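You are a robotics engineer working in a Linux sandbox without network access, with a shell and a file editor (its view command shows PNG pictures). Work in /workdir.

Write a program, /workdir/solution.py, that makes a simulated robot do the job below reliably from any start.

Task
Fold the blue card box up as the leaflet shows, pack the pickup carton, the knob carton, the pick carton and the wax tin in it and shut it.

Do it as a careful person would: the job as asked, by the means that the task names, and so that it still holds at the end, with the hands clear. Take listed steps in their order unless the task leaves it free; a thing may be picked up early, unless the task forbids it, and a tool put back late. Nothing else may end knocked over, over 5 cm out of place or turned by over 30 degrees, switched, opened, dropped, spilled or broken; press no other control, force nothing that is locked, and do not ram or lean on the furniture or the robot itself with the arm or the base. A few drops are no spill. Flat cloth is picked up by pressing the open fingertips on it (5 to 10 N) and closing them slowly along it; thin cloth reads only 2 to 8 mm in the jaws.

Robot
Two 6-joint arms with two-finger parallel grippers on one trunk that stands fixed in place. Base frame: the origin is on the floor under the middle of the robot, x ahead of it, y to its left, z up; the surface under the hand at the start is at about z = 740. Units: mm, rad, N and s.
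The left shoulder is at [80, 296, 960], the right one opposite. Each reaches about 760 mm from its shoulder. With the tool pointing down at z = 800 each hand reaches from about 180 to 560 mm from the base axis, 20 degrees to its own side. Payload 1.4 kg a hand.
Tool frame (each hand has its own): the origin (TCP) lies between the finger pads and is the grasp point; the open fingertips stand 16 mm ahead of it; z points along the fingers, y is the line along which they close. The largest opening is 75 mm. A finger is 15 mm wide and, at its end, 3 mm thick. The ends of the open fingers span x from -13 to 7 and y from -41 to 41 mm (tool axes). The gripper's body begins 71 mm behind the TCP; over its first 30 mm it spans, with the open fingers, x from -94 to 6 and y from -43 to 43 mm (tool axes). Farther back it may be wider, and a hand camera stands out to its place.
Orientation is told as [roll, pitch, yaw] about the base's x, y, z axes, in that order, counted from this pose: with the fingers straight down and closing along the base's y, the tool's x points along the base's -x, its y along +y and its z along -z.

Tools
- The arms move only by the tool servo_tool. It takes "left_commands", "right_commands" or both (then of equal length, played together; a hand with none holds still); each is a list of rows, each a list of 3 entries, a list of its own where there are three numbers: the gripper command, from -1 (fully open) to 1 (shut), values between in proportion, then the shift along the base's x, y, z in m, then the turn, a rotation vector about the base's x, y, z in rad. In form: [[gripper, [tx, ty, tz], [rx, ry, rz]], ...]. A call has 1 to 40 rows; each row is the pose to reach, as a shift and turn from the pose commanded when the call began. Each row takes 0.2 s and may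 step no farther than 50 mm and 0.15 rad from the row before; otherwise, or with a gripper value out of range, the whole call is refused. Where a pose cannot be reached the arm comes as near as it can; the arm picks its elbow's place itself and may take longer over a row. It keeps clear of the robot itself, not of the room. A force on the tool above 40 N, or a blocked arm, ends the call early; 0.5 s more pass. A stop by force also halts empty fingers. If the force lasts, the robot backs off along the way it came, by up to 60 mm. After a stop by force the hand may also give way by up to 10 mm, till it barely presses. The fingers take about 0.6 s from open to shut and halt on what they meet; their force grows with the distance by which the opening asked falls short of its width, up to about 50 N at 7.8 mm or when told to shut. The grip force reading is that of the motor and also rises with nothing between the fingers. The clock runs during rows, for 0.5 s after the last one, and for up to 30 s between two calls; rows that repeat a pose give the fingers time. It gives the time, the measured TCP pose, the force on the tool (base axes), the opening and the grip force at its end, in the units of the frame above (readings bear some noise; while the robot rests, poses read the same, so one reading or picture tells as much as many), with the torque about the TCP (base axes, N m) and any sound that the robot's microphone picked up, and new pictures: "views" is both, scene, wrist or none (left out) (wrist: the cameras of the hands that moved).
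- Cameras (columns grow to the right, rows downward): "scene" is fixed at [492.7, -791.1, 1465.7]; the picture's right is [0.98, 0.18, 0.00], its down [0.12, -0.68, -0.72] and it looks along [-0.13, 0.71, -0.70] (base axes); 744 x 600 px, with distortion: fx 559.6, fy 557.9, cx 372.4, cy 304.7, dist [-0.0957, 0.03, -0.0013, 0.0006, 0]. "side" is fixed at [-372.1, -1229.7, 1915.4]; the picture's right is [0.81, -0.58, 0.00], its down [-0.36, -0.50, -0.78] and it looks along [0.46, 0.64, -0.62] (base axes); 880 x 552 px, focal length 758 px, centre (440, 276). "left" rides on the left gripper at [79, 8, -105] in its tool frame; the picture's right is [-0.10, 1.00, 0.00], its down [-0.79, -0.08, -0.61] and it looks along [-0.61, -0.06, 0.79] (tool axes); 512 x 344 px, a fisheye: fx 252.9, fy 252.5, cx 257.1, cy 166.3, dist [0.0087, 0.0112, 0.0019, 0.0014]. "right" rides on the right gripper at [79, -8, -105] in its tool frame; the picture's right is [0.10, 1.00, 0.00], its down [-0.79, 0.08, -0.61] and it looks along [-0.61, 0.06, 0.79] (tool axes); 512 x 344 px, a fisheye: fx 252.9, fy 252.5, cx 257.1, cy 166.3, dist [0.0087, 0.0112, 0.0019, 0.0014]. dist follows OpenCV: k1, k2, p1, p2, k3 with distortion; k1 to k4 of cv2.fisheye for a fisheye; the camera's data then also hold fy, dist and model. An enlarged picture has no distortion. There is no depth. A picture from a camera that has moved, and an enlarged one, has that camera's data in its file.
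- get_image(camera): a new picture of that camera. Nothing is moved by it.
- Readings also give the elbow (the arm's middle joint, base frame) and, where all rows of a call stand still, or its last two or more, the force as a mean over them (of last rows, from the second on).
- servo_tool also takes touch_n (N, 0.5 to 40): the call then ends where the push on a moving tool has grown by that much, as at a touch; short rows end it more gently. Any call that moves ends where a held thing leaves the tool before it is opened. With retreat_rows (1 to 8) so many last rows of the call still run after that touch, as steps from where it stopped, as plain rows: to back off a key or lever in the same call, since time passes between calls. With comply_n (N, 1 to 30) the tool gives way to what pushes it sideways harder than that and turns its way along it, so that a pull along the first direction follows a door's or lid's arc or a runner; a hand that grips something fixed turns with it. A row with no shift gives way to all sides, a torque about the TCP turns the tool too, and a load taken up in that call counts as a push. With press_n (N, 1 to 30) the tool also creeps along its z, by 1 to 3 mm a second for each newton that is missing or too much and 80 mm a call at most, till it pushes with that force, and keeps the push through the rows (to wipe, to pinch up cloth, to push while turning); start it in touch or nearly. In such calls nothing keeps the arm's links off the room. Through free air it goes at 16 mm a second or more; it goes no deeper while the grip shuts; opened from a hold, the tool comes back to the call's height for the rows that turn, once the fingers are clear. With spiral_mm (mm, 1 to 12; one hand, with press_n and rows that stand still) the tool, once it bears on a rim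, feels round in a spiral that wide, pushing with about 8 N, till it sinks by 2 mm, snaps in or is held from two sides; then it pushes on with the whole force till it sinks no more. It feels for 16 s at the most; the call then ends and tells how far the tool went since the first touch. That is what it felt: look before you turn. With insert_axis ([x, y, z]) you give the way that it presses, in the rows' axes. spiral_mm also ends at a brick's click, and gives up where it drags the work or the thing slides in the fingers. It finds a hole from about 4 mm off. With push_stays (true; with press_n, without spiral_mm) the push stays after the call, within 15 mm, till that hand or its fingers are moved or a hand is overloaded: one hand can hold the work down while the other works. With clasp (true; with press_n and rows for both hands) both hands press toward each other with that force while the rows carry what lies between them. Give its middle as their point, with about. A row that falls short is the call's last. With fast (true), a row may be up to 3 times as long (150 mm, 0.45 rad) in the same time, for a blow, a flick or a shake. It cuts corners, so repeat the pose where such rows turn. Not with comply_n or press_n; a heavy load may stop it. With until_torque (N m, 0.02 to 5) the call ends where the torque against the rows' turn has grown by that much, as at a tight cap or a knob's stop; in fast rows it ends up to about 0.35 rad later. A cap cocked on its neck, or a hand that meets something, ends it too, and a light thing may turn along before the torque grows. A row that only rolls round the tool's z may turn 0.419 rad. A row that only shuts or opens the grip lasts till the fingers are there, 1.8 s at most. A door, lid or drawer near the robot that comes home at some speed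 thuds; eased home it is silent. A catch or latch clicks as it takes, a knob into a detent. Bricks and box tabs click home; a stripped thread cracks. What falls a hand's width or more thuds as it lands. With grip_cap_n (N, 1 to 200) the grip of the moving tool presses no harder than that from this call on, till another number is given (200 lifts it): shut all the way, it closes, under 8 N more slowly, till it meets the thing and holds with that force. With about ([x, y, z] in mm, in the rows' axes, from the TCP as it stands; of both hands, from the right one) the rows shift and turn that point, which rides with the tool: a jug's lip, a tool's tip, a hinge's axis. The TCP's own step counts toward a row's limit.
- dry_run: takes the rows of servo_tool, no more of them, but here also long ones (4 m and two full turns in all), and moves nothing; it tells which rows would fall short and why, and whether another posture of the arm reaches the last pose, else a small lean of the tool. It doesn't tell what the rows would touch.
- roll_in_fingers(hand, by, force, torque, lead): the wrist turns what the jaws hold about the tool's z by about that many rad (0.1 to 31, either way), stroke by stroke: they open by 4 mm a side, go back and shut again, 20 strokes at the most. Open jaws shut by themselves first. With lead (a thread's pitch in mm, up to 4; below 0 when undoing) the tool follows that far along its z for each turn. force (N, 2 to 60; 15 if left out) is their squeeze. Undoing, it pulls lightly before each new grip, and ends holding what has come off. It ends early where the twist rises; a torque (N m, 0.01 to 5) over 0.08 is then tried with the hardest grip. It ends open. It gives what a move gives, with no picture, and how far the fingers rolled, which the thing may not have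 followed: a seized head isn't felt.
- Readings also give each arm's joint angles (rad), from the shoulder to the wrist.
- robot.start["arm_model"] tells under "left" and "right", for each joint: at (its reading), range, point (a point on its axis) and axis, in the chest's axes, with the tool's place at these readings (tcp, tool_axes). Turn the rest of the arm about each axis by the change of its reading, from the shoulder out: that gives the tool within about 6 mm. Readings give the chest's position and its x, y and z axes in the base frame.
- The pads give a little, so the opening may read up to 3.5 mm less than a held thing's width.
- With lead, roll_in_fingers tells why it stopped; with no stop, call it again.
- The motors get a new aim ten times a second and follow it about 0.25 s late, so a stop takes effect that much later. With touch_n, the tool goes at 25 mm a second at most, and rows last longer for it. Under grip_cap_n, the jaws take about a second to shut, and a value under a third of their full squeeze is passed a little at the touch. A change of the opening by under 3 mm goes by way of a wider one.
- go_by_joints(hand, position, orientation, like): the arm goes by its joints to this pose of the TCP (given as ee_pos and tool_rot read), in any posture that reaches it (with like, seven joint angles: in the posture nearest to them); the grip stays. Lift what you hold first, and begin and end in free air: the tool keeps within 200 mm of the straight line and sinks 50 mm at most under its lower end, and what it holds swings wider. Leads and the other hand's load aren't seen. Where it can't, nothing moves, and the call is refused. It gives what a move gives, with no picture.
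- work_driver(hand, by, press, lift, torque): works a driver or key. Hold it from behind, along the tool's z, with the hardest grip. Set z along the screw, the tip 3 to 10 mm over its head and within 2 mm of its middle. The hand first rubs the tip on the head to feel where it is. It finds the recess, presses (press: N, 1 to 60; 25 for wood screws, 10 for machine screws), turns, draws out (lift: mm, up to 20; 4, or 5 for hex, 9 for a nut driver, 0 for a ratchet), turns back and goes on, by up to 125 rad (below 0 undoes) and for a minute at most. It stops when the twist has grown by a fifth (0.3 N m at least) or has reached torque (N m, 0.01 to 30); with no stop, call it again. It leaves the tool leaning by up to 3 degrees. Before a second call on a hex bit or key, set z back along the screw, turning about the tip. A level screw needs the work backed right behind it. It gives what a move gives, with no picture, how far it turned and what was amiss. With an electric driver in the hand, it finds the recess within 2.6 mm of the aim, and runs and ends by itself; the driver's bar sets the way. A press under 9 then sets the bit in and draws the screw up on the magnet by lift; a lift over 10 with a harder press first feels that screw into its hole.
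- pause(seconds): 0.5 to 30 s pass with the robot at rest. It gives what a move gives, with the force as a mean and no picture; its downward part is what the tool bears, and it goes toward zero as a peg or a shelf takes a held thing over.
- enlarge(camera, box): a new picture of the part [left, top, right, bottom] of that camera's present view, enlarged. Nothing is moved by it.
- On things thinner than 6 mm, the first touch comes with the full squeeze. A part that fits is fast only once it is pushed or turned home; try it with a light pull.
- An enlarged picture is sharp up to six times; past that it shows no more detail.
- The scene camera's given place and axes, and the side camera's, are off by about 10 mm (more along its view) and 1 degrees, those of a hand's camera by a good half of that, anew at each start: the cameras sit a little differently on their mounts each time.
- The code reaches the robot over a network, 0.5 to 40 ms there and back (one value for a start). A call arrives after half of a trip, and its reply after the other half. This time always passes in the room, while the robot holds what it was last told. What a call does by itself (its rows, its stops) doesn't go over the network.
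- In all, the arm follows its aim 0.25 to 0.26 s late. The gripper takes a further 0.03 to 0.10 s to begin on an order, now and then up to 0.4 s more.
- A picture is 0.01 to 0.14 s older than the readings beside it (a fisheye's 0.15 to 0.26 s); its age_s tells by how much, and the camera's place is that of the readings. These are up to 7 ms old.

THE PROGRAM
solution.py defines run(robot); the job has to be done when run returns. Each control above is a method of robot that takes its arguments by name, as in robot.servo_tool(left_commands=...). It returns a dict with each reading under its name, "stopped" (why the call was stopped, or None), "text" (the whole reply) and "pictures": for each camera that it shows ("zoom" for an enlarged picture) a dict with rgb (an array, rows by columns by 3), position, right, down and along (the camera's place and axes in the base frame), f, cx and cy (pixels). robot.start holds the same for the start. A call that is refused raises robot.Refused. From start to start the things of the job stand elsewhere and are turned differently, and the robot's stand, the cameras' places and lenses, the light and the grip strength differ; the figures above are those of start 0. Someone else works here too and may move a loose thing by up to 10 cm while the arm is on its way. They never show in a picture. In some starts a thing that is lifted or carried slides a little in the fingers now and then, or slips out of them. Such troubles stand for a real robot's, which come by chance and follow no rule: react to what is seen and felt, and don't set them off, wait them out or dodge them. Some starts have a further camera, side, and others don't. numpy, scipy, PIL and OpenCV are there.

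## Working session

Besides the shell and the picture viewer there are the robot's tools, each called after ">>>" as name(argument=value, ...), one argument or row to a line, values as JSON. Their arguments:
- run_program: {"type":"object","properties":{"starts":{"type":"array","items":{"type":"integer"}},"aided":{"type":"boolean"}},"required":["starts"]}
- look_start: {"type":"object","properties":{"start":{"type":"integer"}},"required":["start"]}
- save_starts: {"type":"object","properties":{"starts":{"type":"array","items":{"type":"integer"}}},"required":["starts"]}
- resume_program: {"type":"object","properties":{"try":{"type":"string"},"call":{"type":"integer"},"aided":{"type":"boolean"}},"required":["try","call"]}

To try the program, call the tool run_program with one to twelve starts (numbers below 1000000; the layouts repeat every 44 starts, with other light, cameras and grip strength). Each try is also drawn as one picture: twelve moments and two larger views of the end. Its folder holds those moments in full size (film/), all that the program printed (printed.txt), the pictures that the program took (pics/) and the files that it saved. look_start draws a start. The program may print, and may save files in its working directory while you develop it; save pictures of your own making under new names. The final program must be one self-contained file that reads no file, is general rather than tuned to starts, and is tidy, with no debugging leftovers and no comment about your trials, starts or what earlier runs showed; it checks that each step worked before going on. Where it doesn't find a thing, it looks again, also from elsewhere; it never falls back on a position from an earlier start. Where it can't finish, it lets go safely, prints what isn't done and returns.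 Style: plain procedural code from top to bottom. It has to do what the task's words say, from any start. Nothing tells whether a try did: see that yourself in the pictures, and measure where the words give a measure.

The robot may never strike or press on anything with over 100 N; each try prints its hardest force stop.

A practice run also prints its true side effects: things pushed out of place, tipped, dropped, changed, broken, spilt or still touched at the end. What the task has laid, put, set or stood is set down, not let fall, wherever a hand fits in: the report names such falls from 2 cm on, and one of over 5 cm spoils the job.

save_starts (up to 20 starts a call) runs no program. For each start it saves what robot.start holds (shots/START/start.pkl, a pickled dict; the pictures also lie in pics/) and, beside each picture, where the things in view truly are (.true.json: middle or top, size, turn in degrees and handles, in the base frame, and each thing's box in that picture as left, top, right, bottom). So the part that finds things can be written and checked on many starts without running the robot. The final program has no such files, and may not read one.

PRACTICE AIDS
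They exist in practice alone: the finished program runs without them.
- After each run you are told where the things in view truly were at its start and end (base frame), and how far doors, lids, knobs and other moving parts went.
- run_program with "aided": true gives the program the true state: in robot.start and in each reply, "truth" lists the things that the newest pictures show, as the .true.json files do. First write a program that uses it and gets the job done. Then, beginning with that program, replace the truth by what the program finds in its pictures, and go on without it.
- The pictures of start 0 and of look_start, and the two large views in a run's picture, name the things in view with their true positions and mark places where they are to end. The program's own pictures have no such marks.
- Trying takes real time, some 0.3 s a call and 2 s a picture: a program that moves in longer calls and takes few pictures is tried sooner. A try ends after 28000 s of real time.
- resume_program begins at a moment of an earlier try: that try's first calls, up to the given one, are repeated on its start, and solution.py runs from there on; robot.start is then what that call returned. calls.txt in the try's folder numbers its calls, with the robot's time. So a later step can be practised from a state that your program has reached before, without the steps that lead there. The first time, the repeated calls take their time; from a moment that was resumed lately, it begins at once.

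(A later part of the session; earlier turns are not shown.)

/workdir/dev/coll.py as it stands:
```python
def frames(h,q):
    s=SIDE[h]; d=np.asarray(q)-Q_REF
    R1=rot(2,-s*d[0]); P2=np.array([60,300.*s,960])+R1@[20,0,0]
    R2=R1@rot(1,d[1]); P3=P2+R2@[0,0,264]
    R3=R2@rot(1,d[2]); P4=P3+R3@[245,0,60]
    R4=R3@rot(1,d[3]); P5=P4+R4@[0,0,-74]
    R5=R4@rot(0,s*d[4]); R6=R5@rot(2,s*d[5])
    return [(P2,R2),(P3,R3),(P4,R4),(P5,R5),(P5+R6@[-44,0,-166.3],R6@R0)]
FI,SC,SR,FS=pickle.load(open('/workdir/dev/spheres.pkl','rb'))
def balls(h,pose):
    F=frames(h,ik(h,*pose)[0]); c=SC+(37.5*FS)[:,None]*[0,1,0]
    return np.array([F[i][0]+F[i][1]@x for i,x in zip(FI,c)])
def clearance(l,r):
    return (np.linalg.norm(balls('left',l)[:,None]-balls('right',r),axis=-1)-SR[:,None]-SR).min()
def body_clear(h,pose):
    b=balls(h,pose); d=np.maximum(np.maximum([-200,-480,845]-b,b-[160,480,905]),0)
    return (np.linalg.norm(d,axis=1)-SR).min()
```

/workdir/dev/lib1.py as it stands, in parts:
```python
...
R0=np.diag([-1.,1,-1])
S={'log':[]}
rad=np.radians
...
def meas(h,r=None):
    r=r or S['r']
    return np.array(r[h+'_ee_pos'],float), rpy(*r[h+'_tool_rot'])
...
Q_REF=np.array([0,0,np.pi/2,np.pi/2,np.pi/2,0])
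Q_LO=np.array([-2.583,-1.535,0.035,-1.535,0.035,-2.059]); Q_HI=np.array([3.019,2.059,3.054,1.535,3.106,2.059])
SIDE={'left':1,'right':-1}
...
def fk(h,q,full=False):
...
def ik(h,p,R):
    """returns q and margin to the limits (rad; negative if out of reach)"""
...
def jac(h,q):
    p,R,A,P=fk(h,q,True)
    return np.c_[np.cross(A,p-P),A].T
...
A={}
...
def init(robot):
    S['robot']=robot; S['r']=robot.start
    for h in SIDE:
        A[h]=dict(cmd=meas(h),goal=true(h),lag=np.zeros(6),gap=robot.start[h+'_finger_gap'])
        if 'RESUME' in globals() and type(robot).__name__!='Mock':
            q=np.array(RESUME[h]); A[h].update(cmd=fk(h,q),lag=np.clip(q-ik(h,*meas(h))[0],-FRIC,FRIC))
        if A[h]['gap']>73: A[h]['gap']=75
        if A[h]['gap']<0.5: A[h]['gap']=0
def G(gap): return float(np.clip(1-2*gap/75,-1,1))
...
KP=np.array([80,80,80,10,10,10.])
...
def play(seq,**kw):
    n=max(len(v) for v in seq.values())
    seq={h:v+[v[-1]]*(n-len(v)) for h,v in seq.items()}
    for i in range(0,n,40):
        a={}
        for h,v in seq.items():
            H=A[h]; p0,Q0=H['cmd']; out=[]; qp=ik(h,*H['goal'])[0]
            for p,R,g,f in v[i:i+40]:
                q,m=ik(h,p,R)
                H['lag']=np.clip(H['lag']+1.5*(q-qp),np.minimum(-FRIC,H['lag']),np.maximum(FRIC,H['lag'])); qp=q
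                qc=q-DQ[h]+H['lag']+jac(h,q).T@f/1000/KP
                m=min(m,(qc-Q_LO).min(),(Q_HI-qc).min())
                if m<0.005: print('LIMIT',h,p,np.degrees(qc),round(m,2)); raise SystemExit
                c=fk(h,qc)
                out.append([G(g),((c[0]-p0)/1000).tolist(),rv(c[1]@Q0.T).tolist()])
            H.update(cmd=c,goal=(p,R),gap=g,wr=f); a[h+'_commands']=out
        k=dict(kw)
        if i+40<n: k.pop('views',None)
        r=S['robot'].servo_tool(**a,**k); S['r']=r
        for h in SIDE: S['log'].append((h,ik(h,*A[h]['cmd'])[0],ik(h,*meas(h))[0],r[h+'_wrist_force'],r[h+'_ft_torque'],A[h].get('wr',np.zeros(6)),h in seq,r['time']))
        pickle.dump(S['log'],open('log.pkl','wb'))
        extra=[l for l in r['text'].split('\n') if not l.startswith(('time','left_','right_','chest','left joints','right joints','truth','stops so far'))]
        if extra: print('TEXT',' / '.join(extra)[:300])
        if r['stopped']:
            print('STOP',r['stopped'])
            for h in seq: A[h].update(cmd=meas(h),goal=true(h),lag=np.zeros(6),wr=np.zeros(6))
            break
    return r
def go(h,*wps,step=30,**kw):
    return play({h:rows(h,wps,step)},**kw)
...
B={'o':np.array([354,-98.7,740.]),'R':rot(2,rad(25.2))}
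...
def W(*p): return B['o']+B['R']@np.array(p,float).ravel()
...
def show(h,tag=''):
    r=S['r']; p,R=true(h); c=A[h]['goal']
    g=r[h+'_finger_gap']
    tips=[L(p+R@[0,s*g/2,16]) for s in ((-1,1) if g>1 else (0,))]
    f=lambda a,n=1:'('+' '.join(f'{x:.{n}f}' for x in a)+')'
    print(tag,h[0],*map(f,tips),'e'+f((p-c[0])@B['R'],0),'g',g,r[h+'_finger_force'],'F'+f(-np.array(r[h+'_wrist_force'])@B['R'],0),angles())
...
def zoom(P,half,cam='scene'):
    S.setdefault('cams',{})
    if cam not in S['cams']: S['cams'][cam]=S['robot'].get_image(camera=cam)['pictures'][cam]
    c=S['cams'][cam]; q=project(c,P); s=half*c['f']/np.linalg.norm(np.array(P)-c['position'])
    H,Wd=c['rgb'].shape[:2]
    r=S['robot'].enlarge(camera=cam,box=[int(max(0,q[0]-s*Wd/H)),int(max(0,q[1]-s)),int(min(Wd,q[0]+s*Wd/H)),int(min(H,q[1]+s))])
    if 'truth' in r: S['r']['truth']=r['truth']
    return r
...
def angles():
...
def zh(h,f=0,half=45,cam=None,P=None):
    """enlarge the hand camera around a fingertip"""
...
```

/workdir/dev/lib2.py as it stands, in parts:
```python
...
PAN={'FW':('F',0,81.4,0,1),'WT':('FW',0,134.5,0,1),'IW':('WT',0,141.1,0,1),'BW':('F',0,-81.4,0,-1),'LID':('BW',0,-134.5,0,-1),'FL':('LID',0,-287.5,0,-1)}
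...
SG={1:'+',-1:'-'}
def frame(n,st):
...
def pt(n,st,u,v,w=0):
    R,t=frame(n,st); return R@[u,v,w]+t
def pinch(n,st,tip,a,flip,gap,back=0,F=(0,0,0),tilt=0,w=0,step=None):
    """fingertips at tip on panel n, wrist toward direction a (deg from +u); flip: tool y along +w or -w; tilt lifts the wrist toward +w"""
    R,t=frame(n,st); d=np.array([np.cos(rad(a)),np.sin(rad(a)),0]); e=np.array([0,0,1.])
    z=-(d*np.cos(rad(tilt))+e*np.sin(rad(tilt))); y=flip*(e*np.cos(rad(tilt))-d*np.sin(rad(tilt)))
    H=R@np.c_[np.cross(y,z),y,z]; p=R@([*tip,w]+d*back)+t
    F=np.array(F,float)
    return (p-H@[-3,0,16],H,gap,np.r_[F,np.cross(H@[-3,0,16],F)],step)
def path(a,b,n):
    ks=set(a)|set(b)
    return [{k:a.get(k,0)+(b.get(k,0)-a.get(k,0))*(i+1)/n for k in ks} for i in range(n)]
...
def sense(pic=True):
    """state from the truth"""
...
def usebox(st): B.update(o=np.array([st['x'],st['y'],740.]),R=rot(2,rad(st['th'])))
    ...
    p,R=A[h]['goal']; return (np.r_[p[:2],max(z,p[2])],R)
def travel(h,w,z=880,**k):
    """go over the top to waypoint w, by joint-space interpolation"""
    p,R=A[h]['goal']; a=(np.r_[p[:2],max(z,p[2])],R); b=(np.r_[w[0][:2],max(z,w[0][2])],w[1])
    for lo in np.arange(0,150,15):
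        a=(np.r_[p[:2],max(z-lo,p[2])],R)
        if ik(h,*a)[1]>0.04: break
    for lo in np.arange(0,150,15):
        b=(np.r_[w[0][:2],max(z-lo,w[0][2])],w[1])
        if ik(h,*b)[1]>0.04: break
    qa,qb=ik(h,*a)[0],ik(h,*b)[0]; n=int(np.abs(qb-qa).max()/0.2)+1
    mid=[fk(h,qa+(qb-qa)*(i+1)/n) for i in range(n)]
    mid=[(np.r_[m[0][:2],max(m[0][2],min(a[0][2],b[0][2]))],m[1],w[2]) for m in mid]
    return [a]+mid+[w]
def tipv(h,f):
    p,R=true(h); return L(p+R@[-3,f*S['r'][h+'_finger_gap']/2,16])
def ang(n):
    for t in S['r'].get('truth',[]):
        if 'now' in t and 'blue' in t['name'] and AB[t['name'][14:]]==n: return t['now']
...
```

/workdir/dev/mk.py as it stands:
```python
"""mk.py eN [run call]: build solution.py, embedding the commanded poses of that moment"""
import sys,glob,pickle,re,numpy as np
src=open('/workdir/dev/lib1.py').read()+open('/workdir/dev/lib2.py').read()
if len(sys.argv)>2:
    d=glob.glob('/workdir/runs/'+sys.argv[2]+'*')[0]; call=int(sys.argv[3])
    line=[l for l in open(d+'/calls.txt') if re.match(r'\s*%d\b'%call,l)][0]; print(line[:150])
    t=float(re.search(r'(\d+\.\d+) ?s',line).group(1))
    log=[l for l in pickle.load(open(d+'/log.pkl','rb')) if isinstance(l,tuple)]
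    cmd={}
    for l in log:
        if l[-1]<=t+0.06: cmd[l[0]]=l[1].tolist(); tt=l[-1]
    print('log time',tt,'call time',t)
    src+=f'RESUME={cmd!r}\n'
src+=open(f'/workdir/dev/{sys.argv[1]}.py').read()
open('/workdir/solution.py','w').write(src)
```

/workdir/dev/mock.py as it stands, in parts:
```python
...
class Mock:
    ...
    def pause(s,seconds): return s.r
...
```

```bash
cd /workdir; python3 - <<'E'
s=open('dev/lib2.py').read()
a=s.index('def travel'); b=s.index('def tipv')
s=s[:a]+'''def lifted(h,pose,z):
    p,R=pose[:2]
    low=min((p+R@np.array(c))[2] for c in((0,40,16),(0,-40,16),(90,0,-115),(-94,43,-71),(-94,-43,-71)))
    return np.clip(ik(h,p+[0,0,max(0,z-low)],R)[0],Q_LO+0.05,Q_HI-0.05)
def travel(h,w,z=820,**k):
    """go over the top to waypoint w, by joint-space interpolation"""
    qa,qb=lifted(h,A[h]['goal'],z),lifted(h,w,z); n=int(np.abs(qb-qa).max()/0.1)+1
    mid=[fk(h,lifted(h,fk(h,qa+(qb-qa)*(i+1)/n),z)) for i in range(n)]
    return [fk(h,qa)]+[(*m,w[2],None,45) for m in mid]+[w]
'''+s[b:]
open('dev/lib2.py','w').write(s)
s=open('dev/lib1.py').read()
s=s.replace("""                if m<0.005: print('LIMIT',h,p,np.degrees(qc),round(m,2)); raise SystemExit
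""","""                if m<-0.05: print('LIMIT',h,p,np.degrees(qc),round(m,2)); raise SystemExit
                qc=np.clip(qc,Q_LO+0.006,Q_HI-0.006)
""")
open('dev/lib1.py','w').write(s)
E
python3 dev/mk.py e10 032 20; python3 dev/mock.py | tail -2
```

```text
20 25.9 s enlarge

log time 25.9 call time 25.9
mock ok 20 calls 42 s
tight (call: arms, body) {}
```

>>> resume_program(
  try="runs/032_start0",
  call=20,
  aided=true,
)

```text
start 0: the program ran to its end; ended at 144 s after 35 calls; force stops 0; side effects: none; picture: runs/034_start0/film.png
truly, at the start (base frame, mm): blue card box middle [354.0, -99.0, 741.0], turned -155.0 degrees; pickup carton middle [388.0, 181.0, 753.0], turned -76.0 degrees; blue card box inside top [355.0, -100.0, 743.0], turned -155.0 degrees; knob carton middle [244.0, 146.0, 752.0], turned -35.0 degrees; pick carton middle [293.0, 256.0, 749.0], turned 123.0 degrees; wax tin middle [518.0, 220.0, 749.0], turned 92.0 degrees; blue card box right front ear middle [192.0, -56.0, 741.0], turned to -0.0 degrees (shut 90.0, open 0.0); blue card box right side middle [238.0, -153.0, 741.0], turned to -0.0 degrees (shut 90.0, open 0.0); blue card box front wall middle [308.0, -1.0, 741.0], turned to -0.0 degrees (shut 90.0, open 0.0); blue card box wall top middle [295.0, 26.0, 741.0], turned to 0.0 degrees (shut 90.0, open 0.0); new roller middle [338.0, 360.0, 758.0], turned -70.0 degrees; blue card box inner wall middle [283.0, 53.0, 741.0], turned to 0.0 degrees (shut 90.0, open 0.0); blue card box right back ear middle [284.0, -250.0, 741.0], turned to 0.0 degrees (shut 90.0, open 0.0); blue card box back wall middle [400.0, -196.0, 741.0], turned to -0.0 degrees (shut 90.0, open 0.0); crank middle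 [353.0, 485.0, 805.0], turned -90.0 degrees; blue card box left front ear middle [424.0, 53.0, 741.0], turned to -0.0 degrees (shut 90.0, open 0.0)
truly, at the end (base frame, mm): blue card box middle [306.0, -39.0, 742.0], turned -139.0 degrees; pickup carton middle [388.0, 181.0, 753.0], turned -76.0 degrees; blue card box inside top [307.0, -40.0, 743.0], turned -139.0 degrees; knob carton middle [208.0, 172.0, 752.0], turned -50.0 degrees; pick carton middle [293.0, 256.0, 749.0], turned 123.0 degrees; wax tin middle [518.0, 220.0, 749.0], turned 92.0 degrees; blue card box left lid wing middle [535.0, -125.0, 742.0], turned to 0.0 degrees (shut 90.0, open 0.0); blue card box lid middle [443.0, -199.0, 741.0], turned to 0.0 degrees (shut 90.0, open 0.0); blue card box lid flap middle [507.0, -274.0, 742.0], turned to 0.0 degrees (shut 90.0, open 0.0); blue card box left back ear middle [470.0, -34.0, 757.0], turned to 31.3 degrees (shut 90.0, open 0.0); blue card box back wall middle [376.0, -121.0, 742.0], turned to -0.0 degrees (shut 90.0, open 0.0); blue card box right lid wing middle [356.0, -278.0, 742.0], turned to 0.0 degrees (shut 90.0, open 0.0); box leaflet middle [712.0, -130.0, 873.0], turned -93.0 degrees; blue card box left side middle [403.0, 45.0, 742.0], turned to 0.0 degrees (shut 90.0, open 0.0); blue card box right back ear middle [278.0, -204.0, 742.0], turned to 0.2 degrees (shut 90.0, open 0.0); new roller middle [338.0, 360.0, 758.0], turned -70.0 degrees
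truly, parts that move: blue card box right front ear turns from 90 (shut) to 0 (open) degrees: -0 at the start, -0 to -0 on the way, -0 at the end; blue card box right side turns from 90 (shut) to 0 (open) degrees: -0 at the start, -0 to -0 on the way, 0 at the end; blue card box front wall turns from 90 (shut) to 0 (open) degrees: -0 at the start, -0 to 0.2 on the way, 0.1 at the end; blue card box wall top turns from 90 (shut) to 0 (open) degrees: 0 at the start, 0 to 0 on the way, 0 at the end; blue card box inner wall turns from 90 (shut) to 0 (open) degrees: 0 at the start, 0 to 0 on the way, 0 at the end; blue card box right back ear turns from 90 (shut) to 0 (open) degrees: 0 at the start, 0 to 0.2 on the way, 0.2 at the end; blue card box back wall turns from 90 (shut) to 0 (open) degrees: -0 at the start, -0.2 to 0.1 on the way, -0 at the end; blue card box left front ear turns from 90 (shut) to 0 (open) degrees: -0 at the start, -0 to 0.2 on the way, 0.2 at the end
ST x=354 y=-99 th=25 BE+=21
flip 1
in r (118.8 -118.0 4.6) (121.7 -99.0 27.0) e(-1 2 -3) g 29.5 0.0 F(-11 7 4) | BE+21.0
shut r (124.5 -99.0 21.1) (124.5 -97.7 22.7) e(1 2 2) g 2.1 50.3 F(-6 4 -1) | box[6. 6. 1.] 0 t0 BE+38.5
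60 r (125.0 -91.0 29.6) (125.0 -89.2 30.7) e(2 2 3) g 2.1 50.2 F(-9 3 -3) | box[6. 6. 1.] -1 t0 BE+58.1
rel r (121.8 -121.6 2.2) (122.0 -81.5 46.4) e(-1 -2 3) g 59.7 0.1 F(-1 -0 1) | box[ 4. 14.  2.] 1 t0 BE+25.7
rel3 r (121.8 -122.1 1.8) (122.2 -82.0 46.0) e(-1 -2 3) g 59.7 0.1 F(6 -3 -1) | box[ 4. 14.  2.] 1 t0 BE+25.7
60 r (123.5 -88.2 34.7) (123.5 -86.4 35.8) e(0 5 8) g 2.1 49.3 F(-8 5 -3) | box[ 5. 12.  2.] 1 t0 BE+56.2
held r (123.6 -87.6 34.6) (123.5 -85.9 35.7) e(0 5 8) g 2.1 50.1 F(-4 2 -3) | box[ 5. 12.  2.] 1 t0 BE+56.4
rel r (123.0 -121.0 1.8) (122.9 -80.7 45.9) e(-0 -1 3) g 59.7 0.0 F(2 -2 -1) | box[ 3. 14.  2.] 1 t0 BE+30.4
rel3 r (122.8 -121.0 1.6) (122.9 -80.8 45.7) e(-0 -1 3) g 59.7 0.2 F(6 -3 -2) | box[ 3. 14.  2.] 1 t0 BE+30.4
90 r (123.5 -67.9 44.6) (123.4 -65.8 44.7) e(0 10 14) g 2.1 49.8 F(-4 -0 -6) | box[ 4. 14.  2.] 1 t0 BE+85.9
rel r (122.0 -119.7 14.4) (122.4 -66.0 41.4) e(-1 -1 1) g 60.1 0.0 F(9 -4 -1) | box[ 1. 23.  2.] 3 t0 BE+40.2
rel3 r (122.9 -120.5 14.4) (123.2 -66.8 41.3) e(-0 -2 1) g 60.1 0.1 F(7 -3 -1) | box[ 1. 23.  2.] 3 t0 BE+40.2
90 r (123.9 -65.0 54.0) (123.9 -62.6 54.2) e(1 13 24) g 2.4 49.8 F(2 -1 -11) | box[ 2. 23.  3.] 3 t0 BE+76.2 S+-2.0
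held r (122.8 -62.8 53.5) (122.8 -60.6 53.7) e(-0 15 23) g 2.2 49.7 F(-0 -0 -10) | box[ 3. 24.  2.] 3 t0 BE+78.4
rel r (122.0 -119.3 13.9) (122.4 -65.7 40.9) e(-1 -1 0) g 60.0 0.2 F(4 -2 0) | box[ 1. 28.  1.] 4 t0 BE+41.7
rel3 r (122.1 -119.9 13.8) (122.6 -66.3 40.8) e(-1 -2 -0) g 60.0 0.1 F(7 -2 -1) | box[ 1. 28.  1.] 4 t0 BE+41.7
120 r (119.7 -62.2 20.7) e(-3 1 -6) g 0.0 33.7 F(6 3 -2) | box[-9. 54.  2.] 11 t0 BE+28.3
rel r (120.3 -112.4 25.0) (120.5 -52.3 31.4) e(-3 -1 -2) g 60.4 0.0 F(7 -2 2) | box[-17.  71.   2.] 14 t0 BE+31.3
rel3 r (121.7 -113.5 26.1) (122.1 -53.4 32.5) e(-1 -2 -1) g 60.4 0.1 F(3 -1 1) | box[-17.  71.   2.] 14 t0 BE+31.3
120 r (118.2 -60.7 18.5) e(-5 3 -8) g 0.0 38.6 F(8 3 -1) | box[-17.  71.   2.] 14 t0 BE+31.3
held r (118.9 -60.0 18.9) e(-4 3 -7) g 0.0 38.8 F(6 2 -2) | box[-17.  71.   2.] 14 t0 BE+31.3
rel r (121.3 -111.3 28.1) (121.4 -51.2 34.5) e(-2 0 1) g 60.4 0.0 F(9 -2 0) | box[-18.  75.   2.] 16 t0 BE+31.3
rel3 r (122.7 -112.8 29.2) (123.0 -52.8 35.4) e(-0 -2 2) g 60.4 0.1 F(3 0 -0) | box[-18.  75.   2.] 16 t0 BE+31.3
```

```bash
cd /workdir; cat > dev/e10.py <<'E'
def run(robot):
    init(robot); h='right'; st=sense(False); st.update({'BE+':21}); n='BE+'
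    zh(h,0,60)
    tip=(126,-100); a=-105; fl=1
    def P(s,gap,**k): return pinch(n,s,tip,a,fl,gap,**k)
    def G_(g): return {**st,n:g}
    go(h,*travel(h,P(G_(21),30,back=50,tilt=20,w=3),z=780),P(G_(21),30,back=10,tilt=20,w=7),step=20)
    go(h,*[P(G_(40),0,back=8,F=(0,0,-2))]*3,step=8)
    cur={**st,n:40}; st.update(x=310,y=-125,th=15)
    go(h,*[P(s,0,back=8,F=(0,0,-2)) for s in path(cur,G_(60),6)],step=15); cur=G_(60)
    for g,wait in ((100,0),(100,0),(130,0),(152,0),(152,5),(152,30),(152,30)):
        go(h,*[P(s,0,F=(0,0,-4)) for s in path(cur,G_(g),6)],step=10); a0=ang(n); tq=S['r'][h+'_ft_torque']
        if wait: S['r']=robot.pause(seconds=wait)
        a1=ang(n)
        go(h,P(G_(g),12),P(G_(g),12,back=50),step=15); a2=ang(n)
        S['r']=robot.pause(seconds=5); print(g,wait,'held',a0,a1,'free',a2,ang(n),angles())
        st=sense(False); st[n]=ang(n) or 60; cur=G_(st[n])
        go(h,*[P(s,30,back=60) for s in path(G_(g),cur,4)],P(cur,30),step=25); go(h,*[P(cur,0,F=(0,0,-2))]*2)
E
python3 dev/mk.py e10 032 20; python3 dev/mock.py | tail -2
```

```text
20 25.9 s enlarge

log time 25.9 call time 25.9
mock ok 31 calls 77 s
tight (call: arms, body) {}
```

>>> resume_program(
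  try="runs/032_start0",
  call=20,
  aided=true,
)

```text
start 0: the program ran to its end; ended at 204 s after 43 calls; force stops 0; side effects: none; picture: runs/035_start0/film.png
truly, at the start (base frame, mm): blue card box middle [354.0, -99.0, 741.0], turned -155.0 degrees; pickup carton middle [388.0, 181.0, 753.0], turned -76.0 degrees; blue card box inside top [355.0, -100.0, 743.0], turned -155.0 degrees; knob carton middle [244.0, 146.0, 752.0], turned -35.0 degrees; pick carton middle [293.0, 256.0, 749.0], turned 123.0 degrees; wax tin middle [518.0, 220.0, 749.0], turned 92.0 degrees; blue card box right front ear middle [192.0, -56.0, 741.0], turned to -0.0 degrees (shut 90.0, open 0.0); blue card box right side middle [238.0, -153.0, 741.0], turned to -0.0 degrees (shut 90.0, open 0.0); blue card box front wall middle [308.0, -1.0, 741.0], turned to -0.0 degrees (shut 90.0, open 0.0); blue card box wall top middle [295.0, 26.0, 741.0], turned to 0.0 degrees (shut 90.0, open 0.0); new roller middle [338.0, 360.0, 758.0], turned -70.0 degrees; blue card box inner wall middle [283.0, 53.0, 741.0], turned to 0.0 degrees (shut 90.0, open 0.0); blue card box right back ear middle [284.0, -250.0, 741.0], turned to 0.0 degrees (shut 90.0, open 0.0); blue card box back wall middle [400.0, -196.0, 741.0], turned to -0.0 degrees (shut 90.0, open 0.0); crank middle [353.0, 485.0, 805.0], turned -90.0 degrees; blue card box left front ear middle [424.0, 53.0, 741.0], turned to -0.0 degrees (shut 90.0, open 0.0)
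truly, at the end (base frame, mm): blue card box middle [275.0, -79.0, 741.0], turned -148.0 degrees; pickup carton middle [388.0, 181.0, 753.0], turned -76.0 degrees; blue card box inside top [276.0, -80.0, 743.0], turned -148.0 degrees; knob carton middle [234.0, 159.0, 752.0], turned -51.0 degrees; pick carton middle [293.0, 256.0, 749.0], turned 123.0 degrees; wax tin middle [518.0, 220.0, 749.0], turned 92.0 degrees; blue card box left back ear middle [425.0, -76.0, 771.0], turned to 90.7 degrees (shut 90.0, open 0.0); blue card box left side middle [384.0, -10.0, 741.0], turned to -0.0 degrees (shut 90.0, open 0.0); blue card box back wall middle [333.0, -170.0, 742.0], turned to 0.1 degrees (shut 90.0, open 0.0); blue card box left front ear middle [326.0, 81.0, 742.0], turned to 0.2 degrees (shut 90.0, open 0.0); blue card box left lid wing middle [489.0, -198.0, 742.0], turned to 0.0 degrees (shut 90.0, open 0.0); blue card box front wall middle [218.0, 13.0, 742.0], turned to 0.1 degrees (shut 90.0, open 0.0); blue card box lid middle [388.0, -257.0, 742.0], turned to -0.1 degrees (shut 90.0, open 0.0); blue card box wall top middle [202.0, 38.0, 742.0], turned to 0.0 degrees (shut 90.0, open 0.0); blue card box inner wall middle [186.0, 63.0, 742.0], turned to 0.0 degrees (shut 90.0, open 0.0); blue card box right side middle [167.0, -147.0, 742.0], turned to 0.0 degrees (shut 90.0, open 0.0)
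truly, parts that move: blue card box right front ear turns from 90 (shut) to 0 (open) degrees: -0 at the start, -0 to -0 on the way, -0 at the end; blue card box right side turns from 90 (shut) to 0 (open) degrees: -0 at the start, -0 to -0 on the way, 0 at the end; blue card box front wall turns from 90 (shut) to 0 (open) degrees: -0 at the start, -0 to 0.3 on the way, 0.1 at the end; blue card box wall top turns from 90 (shut) to 0 (open) degrees: 0 at the start, 0 to 0.1 on the way, 0 at the end; blue card box inner wall turns from 90 (shut) to 0 (open) degrees: 0 at the start, 0 to 0 on the way, 0 at the end; blue card box right back ear turns from 90 (shut) to 0 (open) degrees: 0 at the start, 0 to 0.2 on the way, 0.2 at the end; blue card box back wall turns from 90 (shut) to 0 (open) degrees: -0 at the start, -0.3 to 0.1 on the way, 0.1 at the end; blue card box left front ear turns from 90 (shut) to 0 (open) degrees: -0 at the start, -0 to 0.3 on the way, 0.2 at the end
ST x=354 y=-99 th=25 BE+=21
100 0 held 98.6 98.6 free 47.4 47.4 | box[-47.  13.   2.] -7 t0 BE+47.4
ST x=306 y=-107 th=18 BE+=47
100 0 held 99.4 99.4 free 49.7 49.7 | box[-6. 15.  2.] 4 t0 BE+49.7
ST x=296 y=-95 th=22 BE+=50
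130 0 held 129.9 129.9 free 109.9 109.8 | box[-6. 13.  2.] 4 t0 BE+109.8
ST x=286 y=-85 th=26 BE+=110
152 0 held 65.0 65.0 free 65.0 65.0 | BE+65.0
ST x=286 y=-85 th=26 BE+=65
152 5 held 152.3 152.4 free 140.9 88.9 | box[-2.  3.  1.] 2 t0 BE+88.9
ST x=283 y=-83 th=28 BE+=89
152 30 held 152.2 152.4 free 109.5 91.4 | box[-2.  3.  1.] 2 t0 BE+91.4
ST x=280 y=-81 th=30 BE+=91
152 30 held 152.3 152.7 free 140.6 140.8 | box[-3.  5.  2.] 2 t0 BE+140.8
ST x=275 y=-78 th=32 BE+=141
```

```bash
cd /workdir; cat > dev/plan.py <<'E'
# vectorised feasibility
BALLS=np.array([(1,60,0,60,30),(1,131,0,55,36),(1,190,0,60,28),(2,4,13,-2,41),(2,1,-17,-1,38),(2,71,0,-79,36),(2,67,0,-48,33),(3,-10,0,2,35),(3,0,0,-26,31),
 (4,-44,0,-110,30),(4,86,0,-124,15),(4,41,0,-116,7),(4,-5,35,-80,11),(4,-5,-35,-80,11),(4,-85,35,-80,11),(4,-85,-35,-80,11),(4,-45,35,-80,11),(4,-45,-35,-80,11),(4,-45,0,-50,18),(4,-8,0,-40,16),(4,-3,0,0,10)],float)
def vrot(a,t):
    c,s=np.cos(t),np.sin(t); M=np.zeros(t.shape+(3,3)); i,j=(a+1)%3,(a+2)%3
    M[...,a,a]=1; M[...,i,i]=c; M[...,j,j]=c; M[...,j,i]=s; M[...,i,j]=-s
    return M
def vik(h,p,R):
    s=SIDE[h]; R6=R@R0; W=p+R6@[44,0,166.3]-[60,300.*s,960]
    az=np.arctan2(W[...,1],W[...,0]); R1=vrot(2,az); M=np.swapaxes(R1,-1,-2)@R6
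    b=np.arcsin(np.clip(-M[...,1,2],-1,1)); a=np.arctan2(M[...,0,2],M[...,2,2]); c=np.arctan2(M[...,1,0],M[...,1,1])
    x=np.hypot(W[...,0],W[...,1])-20+74*np.sin(a); z=W[...,2]+74*np.cos(a)
    L1,L2=264,np.hypot(245,60); k=(x*x+z*z-L1*L1-L2*L2)/(2*L1*L2); e=np.arccos(np.clip(k,-1,1))
    q2=np.arctan2(x,z)-np.arctan2(L2*np.sin(e),L1+L2*np.cos(e)); d3=e-np.arctan2(245,60)
    q=Q_REF+np.stack([-s*az,q2,d3,a-q2-d3,s*b,s*c],-1)
    m=np.minimum(np.minimum(q-Q_LO,Q_HI-q).min(-1),(1-k)*3)
    R2=R1@vrot(1,q2); R3=R1@vrot(1,q2+d3); R4=R1@vrot(1,a); R5=R4@vrot(0,b)
    P3=[60,300.*s,960]+R1@[20,0,0]+R2@[0,0,264]; P4=P3+R3@[245,0,60]; P5=P4+R4@[0,0,-74]
    F={1:(P3,R3),2:(P4,R4),3:(P5,R5),4:(p,R)}
    return q,m,np.stack([F[int(b_[0])][0]+F[int(b_[0])][1]@b_[1:4] for b_ in BALLS],-2)
ROOM={'edge':190,'back':615,'left':150,'right':-520}
def room_margin(h,p,R,parts=False):
    """smallest clearance, mm (joint margin counts 4 mm a degree)"""
    q,m,b=vik(h,p,R); r=BALLS[:,4]
    d=np.maximum(np.maximum([-200,-480,845]-b,b-[160,480,905]),0)
    plate=(np.linalg.norm(d,axis=-1)-r).min(-1)-8
    table=(b[...,:-3,2]-r[:-3]-743).min(-1)+6
    leaf=((ROOM['back']+0.7*(b[...,2]-740)-b[...,0])*0.82-r).min(-1)
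    o=np.stack([np.degrees(m)*4-8,plate,table,leaf],-1)
    return (o if parts else o.min(-1)),b
def apart(a,b):
    r=BALLS[:,4]
    return (np.linalg.norm(a[...,:,None,:]-b[...,None,:,:],axis=-1)-r[:,None]-r).min((-1,-2))
def placed(G,w):
    """waypoint(s) made for the box at the origin, for each placement (x,y,th) of G"""
    Rz=vrot(2,rad(G[:,2]))[:,None]; p=np.array([x[0] for x in w]); R=np.array([x[1] for x in w])
    return (Rz@p[...,None])[...,0]+np.c_[G[:,:2],0*G[:,0]][:,None],Rz@R
SHAPE={'F':[(101.5,81.4),(-101.5,81.4),(-101.5,-81.4),(101.5,-81.4)],'FW':[(101.5,81.4),(101.5,134.5),(-101.5,134.5),(-101.5,81.4)],'WT':[(98.5,134.5),(98.5,141.1),(-98.5,141.1),(-98.5,134.5)],
 'IW':[(98.5,141.1),(96.5,192),(-96.5,192),(-98.5,141.1)],'BW':[(101.5,-81.4),(-101.5,-81.4),(-101.5,-134.5),(101.5,-134.5)],'LID':[(97.1,-134.5),(-97.1,-134.5),(-97.1,-287.5),(97.1,-287.5)],
 'FL':[(92,-287.5),(-92,-287.5),(-81,-332),(81,-332)]}
for s_,n_ in SG.items():
    for k_,v_ in {'S':[(101.5,78.2),(101.5,-78.2),(155,-78.2),(155,78.2)],'FE':[(103.5,78.2),(153.5,78.2),(153.5,118),(143,137.5),(103.5,137.5)],'BE':[(104.5,-78.2),(104.5,-137.5),(143,-137.5),(153.5,-118),(153.5,-78.2)],
                  'W':[(97.1,-139.5),(97.1,-281),(143,-262),(143,-187),(131,-165.5),(117,-150),(105,-142)]}.items():
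        SHAPE[k_+n_]=[(u*s_,v) for u,v in v_][::s_]
def corners(st): return np.array([pt(n,st,u,v) for n,P in SHAPE.items() for u,v in P])
def foot_margin(G,st):
    c=corners({**st,'x':0,'y':0,'th':0}); P=c@np.swapaxes(vrot(2,rad(G[:,2])),-1,-2)+np.c_[G[:,:2],0*G[:,0]][:,None]
    return np.stack([(ROOM['back']+0.7*(P[...,2]-742)-P[...,0]).min(1)-5,ROOM['left']-P[...,1].max(1),P[...,1].min(1)-ROOM['right'],G[:,0]-ROOM['edge']-70],-1)
GRID=np.array([(x,y,t) for x in range(250,561,15) for y in range(-300,41,20) for t in range(-90,51,10)],float)
O={'x':0,'y':0,'th':0}
def score(ways,st,G=GRID,cap=30):
    m=foot_margin(G,st).min(-1); ok=m>0; G=G[ok]; o=np.minimum(m[ok]+10,cap); B_=[]
    for h,w in ways.items():
        a,b=room_margin(h,*placed(G,w)); o=np.minimum(o,a.min(1)); B_.append(b)
    if len(B_)==2:
        k=o>0
        o[k]=np.minimum(o[k],apart(B_[0][k],B_[1][k]).min(1)-5)
    m[:]=-99; m[ok]=o
    return m
def report(tag,m,G=GRID,thr=10):
    k=m>thr
    if k.any(): print(tag,'n',k.sum(),'best',round(m.max()),G[m.argmax()],'x',G[k,0].min(),G[k,0].max(),'y',G[k,1].min(),G[k,1].max(),'th',G[k,2].min(),G[k,2].max())
    else: print(tag,'none; best',round(m.max()),G[m.argmax()])
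E
cat > /tmp/s1.py <<'E'
exec(open('/workdir/dev/lib1.py').read()+open('/workdir/dev/lib2.py').read()+open('/workdir/dev/plan.py').read())
for e in (140,290):
  ROOM.update(edge=e,back=e+425,left=150)
  print('e',e)
  for s in (1,-1):
    n='BE'+SG[s]; Sn='S'+SG[s]; other={} if s==1 else {'S+':82}
    def dirn(psi): return -90+psi*s
    for psi in (-15,0,20):
      for top in (55,70):
        w=[pinch(n,{**O,n:55,Sn:f},(128*s,-105),dirn(psi),1,0) for f in (0,top/2,top)]
        report(f'B s{s} psi{psi} top{top}',score({'right':w},other))
    for psi in (45,60):
      for fl in (1,-1):
        w=[pinch(n,{**O,n:g,Sn:f},(125*s,-105),dirn(psi),fl,0) for f,g in ((35,28),(90,0),(143,0))]
        report(f'C s{s} psi{psi} fl{fl} all',score({'right':w},other))
        report(f'   start',score({'right':w[:2]},other))
        report(f'   end',score({'right':w[1:]},{**other,Sn:90}))
E
time python3 /tmp/s1.py
```

```text
e 140
B s1 psi-15 top55 none; best -24 [ 250. -240.   50.]
B s1 psi-15 top70 none; best -61 [ 250. -200.   40.]
B s1 psi0 top55 n 240 best 17 [ 250. -200.   40.] x 250.0 385.0 y -240.0 -60.0 th -20.0 50.0
B s1 psi0 top70 none; best -22 [ 250. -240.   50.]
B s1 psi20 top55 n 158 best 30 [ 250. -160.    0.] x 250.0 370.0 y -200.0 -60.0 th -40.0 10.0
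B s1 psi20 top70 n 110 best 30 [ 250. -160.    0.] x 250.0 370.0 y -180.0 -60.0 th -40.0 10.0
C s1 psi45 fl1 all none; best 7 [ 355. -120.  -10.]
   start n 244 best 30 [ 250. -160.  -20.] x 250.0 370.0 y -240.0 -60.0 th -50.0 10.0
   end n 115 best 21 [250. -80.  20.] x 250.0 430.0 y -180.0 -60.0 th -20.0 20.0
C s1 psi45 fl-1 all none; best -14 [ 250. -180.    0.]
   start n 25 best 27 [ 250. -160.   10.] x 250.0 325.0 y -180.0 -80.0 th 0.0 20.0
   end none; best -14 [ 250. -220.   50.]
C s1 psi60 fl1 all none; best -23 [ 355. -300.  -90.]
   start n 166 best 30 [ 250. -160.  -20.] x 250.0 355.0 y -240.0 -60.0 th -50.0 0.0
   end n 136 best 30 [ 295. -120.   20.] x 250.0 430.0 y -180.0 -60.0 th -20.0 40.0
C s1 psi60 fl-1 all none; best 0 [ 250. -100.   10.]
   start n 2 best 13 [ 250. -160.    0.] x 250.0 250.0 y -180.0 -160.0 th 0.0 0.0
   end none; best 5 [ 250. -240.   50.]
B s-1 psi-15 top55 none; best -35 [340. -80. -40.]
B s-1 psi-15 top70 none; best -59 [295. -60. -40.]
B s-1 psi0 top55 none; best -6 [400. -80.   0.]
B s-1 psi0 top70 none; best -39 [295. -60. -40.]
B s-1 psi20 top55 n 10 best 13 [ 250. -220.   50.] x 250.0 250.0 y -240.0 -60.0 th 50.0 50.0
B s-1 psi20 top70 none; best 10 [ 250. -240.   50.]
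C s-1 psi45 fl1 all none; best -14 [430. -60. -10.]
   start n 10 best 13 [ 250. -220.   50.] x 250.0 250.0 y -240.0 -60.0 th 50.0 50.0
   end none; best -14 [355. -60. -10.]
C s-1 psi45 fl-1 all none; best -12 [415. -60.   0.]
   start none; best -12 [415. -60.   0.]
   end n 62 best 21 [ 370. -100.  -10.] x 310.0 430.0 y -180.0 -60.0 th -20.0 10.0
C s-1 psi60 fl1 all none; best -14 [ 250. -240.   50.]
   start none; best -9 [ 250. -240.   50.]
   end none; best 5 [325. -80.   0.]
C s-1 psi60 fl-1 all none; best -23 [ 355. -300.  -90.]
   start none; best -23 [ 340. -300.  -90.]
   end n 73 best 30 [355. -80.   0.] x 295.0 430.0 y -180.0 -60.0 th -20.0 20.0
e 290
B s1 psi-15 top55 none; best -24 [ 370. -180.    0.]
B s1 psi-15 top70 none; best -61 [ 370. -220.  -80.]
B s1 psi0 top55 n 494 best 17 [ 370. -180.    0.] x 370.0 505.0 y -300.0 -40.0 th -90.0 10.0
B s1 psi0 top70 none; best -22 [ 370. -180.    0.]
B s1 psi20 top55 n 619 best 30 [ 385. -240.  -60.] x 370.0 505.0 y -300.0 -20.0 th -90.0 -10.0
B s1 psi20 top70 n 548 best 30 [ 385. -160.  -30.] x 370.0 505.0 y -300.0 -20.0 th -90.0 -10.0
C s1 psi45 fl1 all n 134 best 21 [ 460. -160.  -90.] x 445.0 505.0 y -300.0 -20.0 th -90.0 -30.0
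   start n 564 best 30 [ 385. -240.  -60.] x 370.0 505.0 y -300.0 -20.0 th -90.0 -10.0
   end n 380 best 21 [ 385. -160.  -10.] x 370.0 550.0 y -300.0 -20.0 th -90.0 20.0
C s1 psi45 fl-1 all none; best -16 [ 370. -120.    0.]
   start none; best -16 [ 370. -120.    0.]
   end none; best -14 [ 370. -180.  -20.]
C s1 psi60 fl1 all n 307 best 30 [ 430. -100.  -70.] x 400.0 505.0 y -300.0 -20.0 th -90.0 -40.0
   start n 465 best 30 [ 385. -240.  -60.] x 370.0 505.0 y -300.0 -20.0 th -90.0 -30.0
   end n 648 best 30 [ 385. -160.    0.] x 370.0 550.0 y -300.0 -20.0 th -90.0 30.0
C s1 psi60 fl-1 all none; best -25 [ 370. -180.  -20.]
   start none; best -25 [ 370. -180.  -20.]
   end none; best 5 [ 370. -180.    0.]
B s-1 psi-15 top55 none; best -35 [ 370. -300.  -80.]
B s-1 psi-15 top70 none; best -59 [ 370. -260.  -80.]
B s-1 psi0 top55 none; best -6 [400. -80.   0.]
B s-1 psi0 top70 none; best -31 [385. -80. -50.]
B s-1 psi20 top55 n 173 best 30 [ 475. -140.    0.] x 400.0 550.0 y -300.0 -60.0 th -80.0 20.0
B s-1 psi20 top70 n 93 best 11 [ 460. -300.  -80.] x 460.0 550.0 y -300.0 -60.0 th -80.0 -10.0
C s-1 psi45 fl1 all none; best -14 [430. -60. -10.]
   start n 272 best 27 [ 385. -160.   30.] x 370.0 550.0 y -180.0 -60.0 th -30.0 40.0
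   end none; best -14 [370. -60. -10.]
C s-1 psi45 fl-1 all n 68 best 21 [ 475. -300.  -80.] x 460.0 550.0 y -300.0 -40.0 th -90.0 -20.0
   start n 171 best 30 [ 460. -300.  -90.] x 445.0 550.0 y -300.0 -40.0 th -90.0 0.0
   end n 353 best 21 [ 385. -100.  -10.] x 370.0 550.0 y -300.0 20.0 th -90.0 0.0
C s-1 psi60 fl1 all none; best 5 [475. -60. -10.]
   start n 283 best 30 [ 385. -180.   40.] x 370.0 550.0 y -240.0 -60.0 th -20.0 50.0
   end none; best 5 [ 370. -120.  -10.]
C s-1 psi60 fl-1 all n 135 best 30 [ 475. -300.  -90.] x 445.0 505.0 y -300.0 -40.0 th -90.0 -40.0
   start n 167 best 30 [ 475. -300.  -90.] x 445.0 550.0 y -300.0 -40.0 th -90.0 0.0
   end n 368 best 30 [ 385. -140.  -10.] x 370.0 520.0 y -300.0 20.0 th -90.0 0.0
real	0m2.216s
user	0m1.861s
sys	0m0.380s
```

```bash
cd /workdir; sed -i "s#open('/workdir/dev/lib2.py').read()#open('/workdir/dev/lib2.py').read()+open('/workdir/dev/plan.py').read()#" dev/mk.py
cat >> dev/lib2.py <<'E'
def wait(t): S['r']=S['robot'].pause(seconds=t)
def torque(h):
    """wrench that the hand exerts, from the joints' deflection, box axes, about the TCP"""
    q=ik(h,*meas(h))[0]; w=np.linalg.solve(jac(h,q).T,KP*(ik(h,*A[h]['cmd'])[0]-q)*1000)
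    return (w[:3]@B['R']).round(0),(w[3:]@B['R']/1000).round(2)
def withm(w,M):
    w=list(w); w[3]=w[3]+np.r_[0,0,0,1000*np.array(M)]; return w
def axis(n,st):
    par,u,v,du,dv=PAN[n]; return frame(par,st)[0]@[dv,-du,0]
E
cat > dev/e11.py <<'E'
def run(robot):
    init(robot); h='right'; st=sense(False); st.update({'BE+':21,'S+':0}); n='BE+'
    zh(h,0,60)
    tip=(128,-103); a=-100; D=(0,0,-4)
    def P(s,gap,**k): return pinch(n,s,tip,a,1,gap,**k)
    go(h,*travel(h,P(st,30,back=50,tilt=20,w=3),z=780),P(st,30,back=8,tilt=20,w=7),step=20)
    cur={**st,n:40}
    go(h,*[P(cur,0,back=3,F=(0,0,-2))]*3,step=8)
    nx={**cur,'x':310,'y':-160,'th':-10,n:55}
    go(h,*[P(s,0,back=3,F=(0,0,-2)) for s in path(cur,nx,6)],step=20); cur=nx; st=sense()
    for f in (20,40,50):
        nx={**cur,'S+':f}
        go(h,*[P(s,0,back=3,F=D) for s in path(cur,nx,3)],step=15); cur=nx; show(h,f); print(torque(h),S['r'][h+'_ft_torque'])
    wait(3); zoom(pt(n,cur,128,-100),150)
    go(h,P(cur,25),P(cur,25,back=70),step=20); st=sense()
    tip=(123,-108); a=-30
    go(h,*travel(h,P(st,30,back=50),z=800),P(st,30),step=20); zoom(pt(n,cur,128,-100),150)
    go(h,*[P(st,0,F=(0,0,-2))]*3,step=8); show(h,'C'); cur=st
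    for f,g,x,y,th in ((60,10,310,-160,-10),(90,-10,325,-140,0),(120,-10,340,-120,10),(143,-10,340,-120,10)):
        nx={**cur,'S+':f,n:g,'x':x,'y':y,'th':th}
        go(h,*[withm(P(s,0,F=D),axis('S+',s)*0.004*s['S+']) for s in path(cur,nx,4)],step=15); cur=nx; usebox(cur); show(h,f); print(torque(h),S['r'][h+'_ft_torque'])
    wait(5); show(h,'held'); zoom(pt(n,cur,128,-100),150)
    nx={**cur,'S+':85,n:-10}
    go(h,*[P(s,0,F=D) for s in path(cur,nx,4)],step=20); cur=nx
    go(h,P(cur,40),P(cur,40,back=70),step=20); st=sense()
E
python3 dev/mk.py e11 032 20; python3 dev/mock.py | tail -3
```

```text
20 25.9 s enlarge

log time 25.9 call time 25.9
LIMIT right [ 537.7 -193.9  805.3] [ -1.4  86.5  12.6  88.2  40.5 -24.9] -0.12
mock FAILED at call 1
tight (call: arms, body) {}
```

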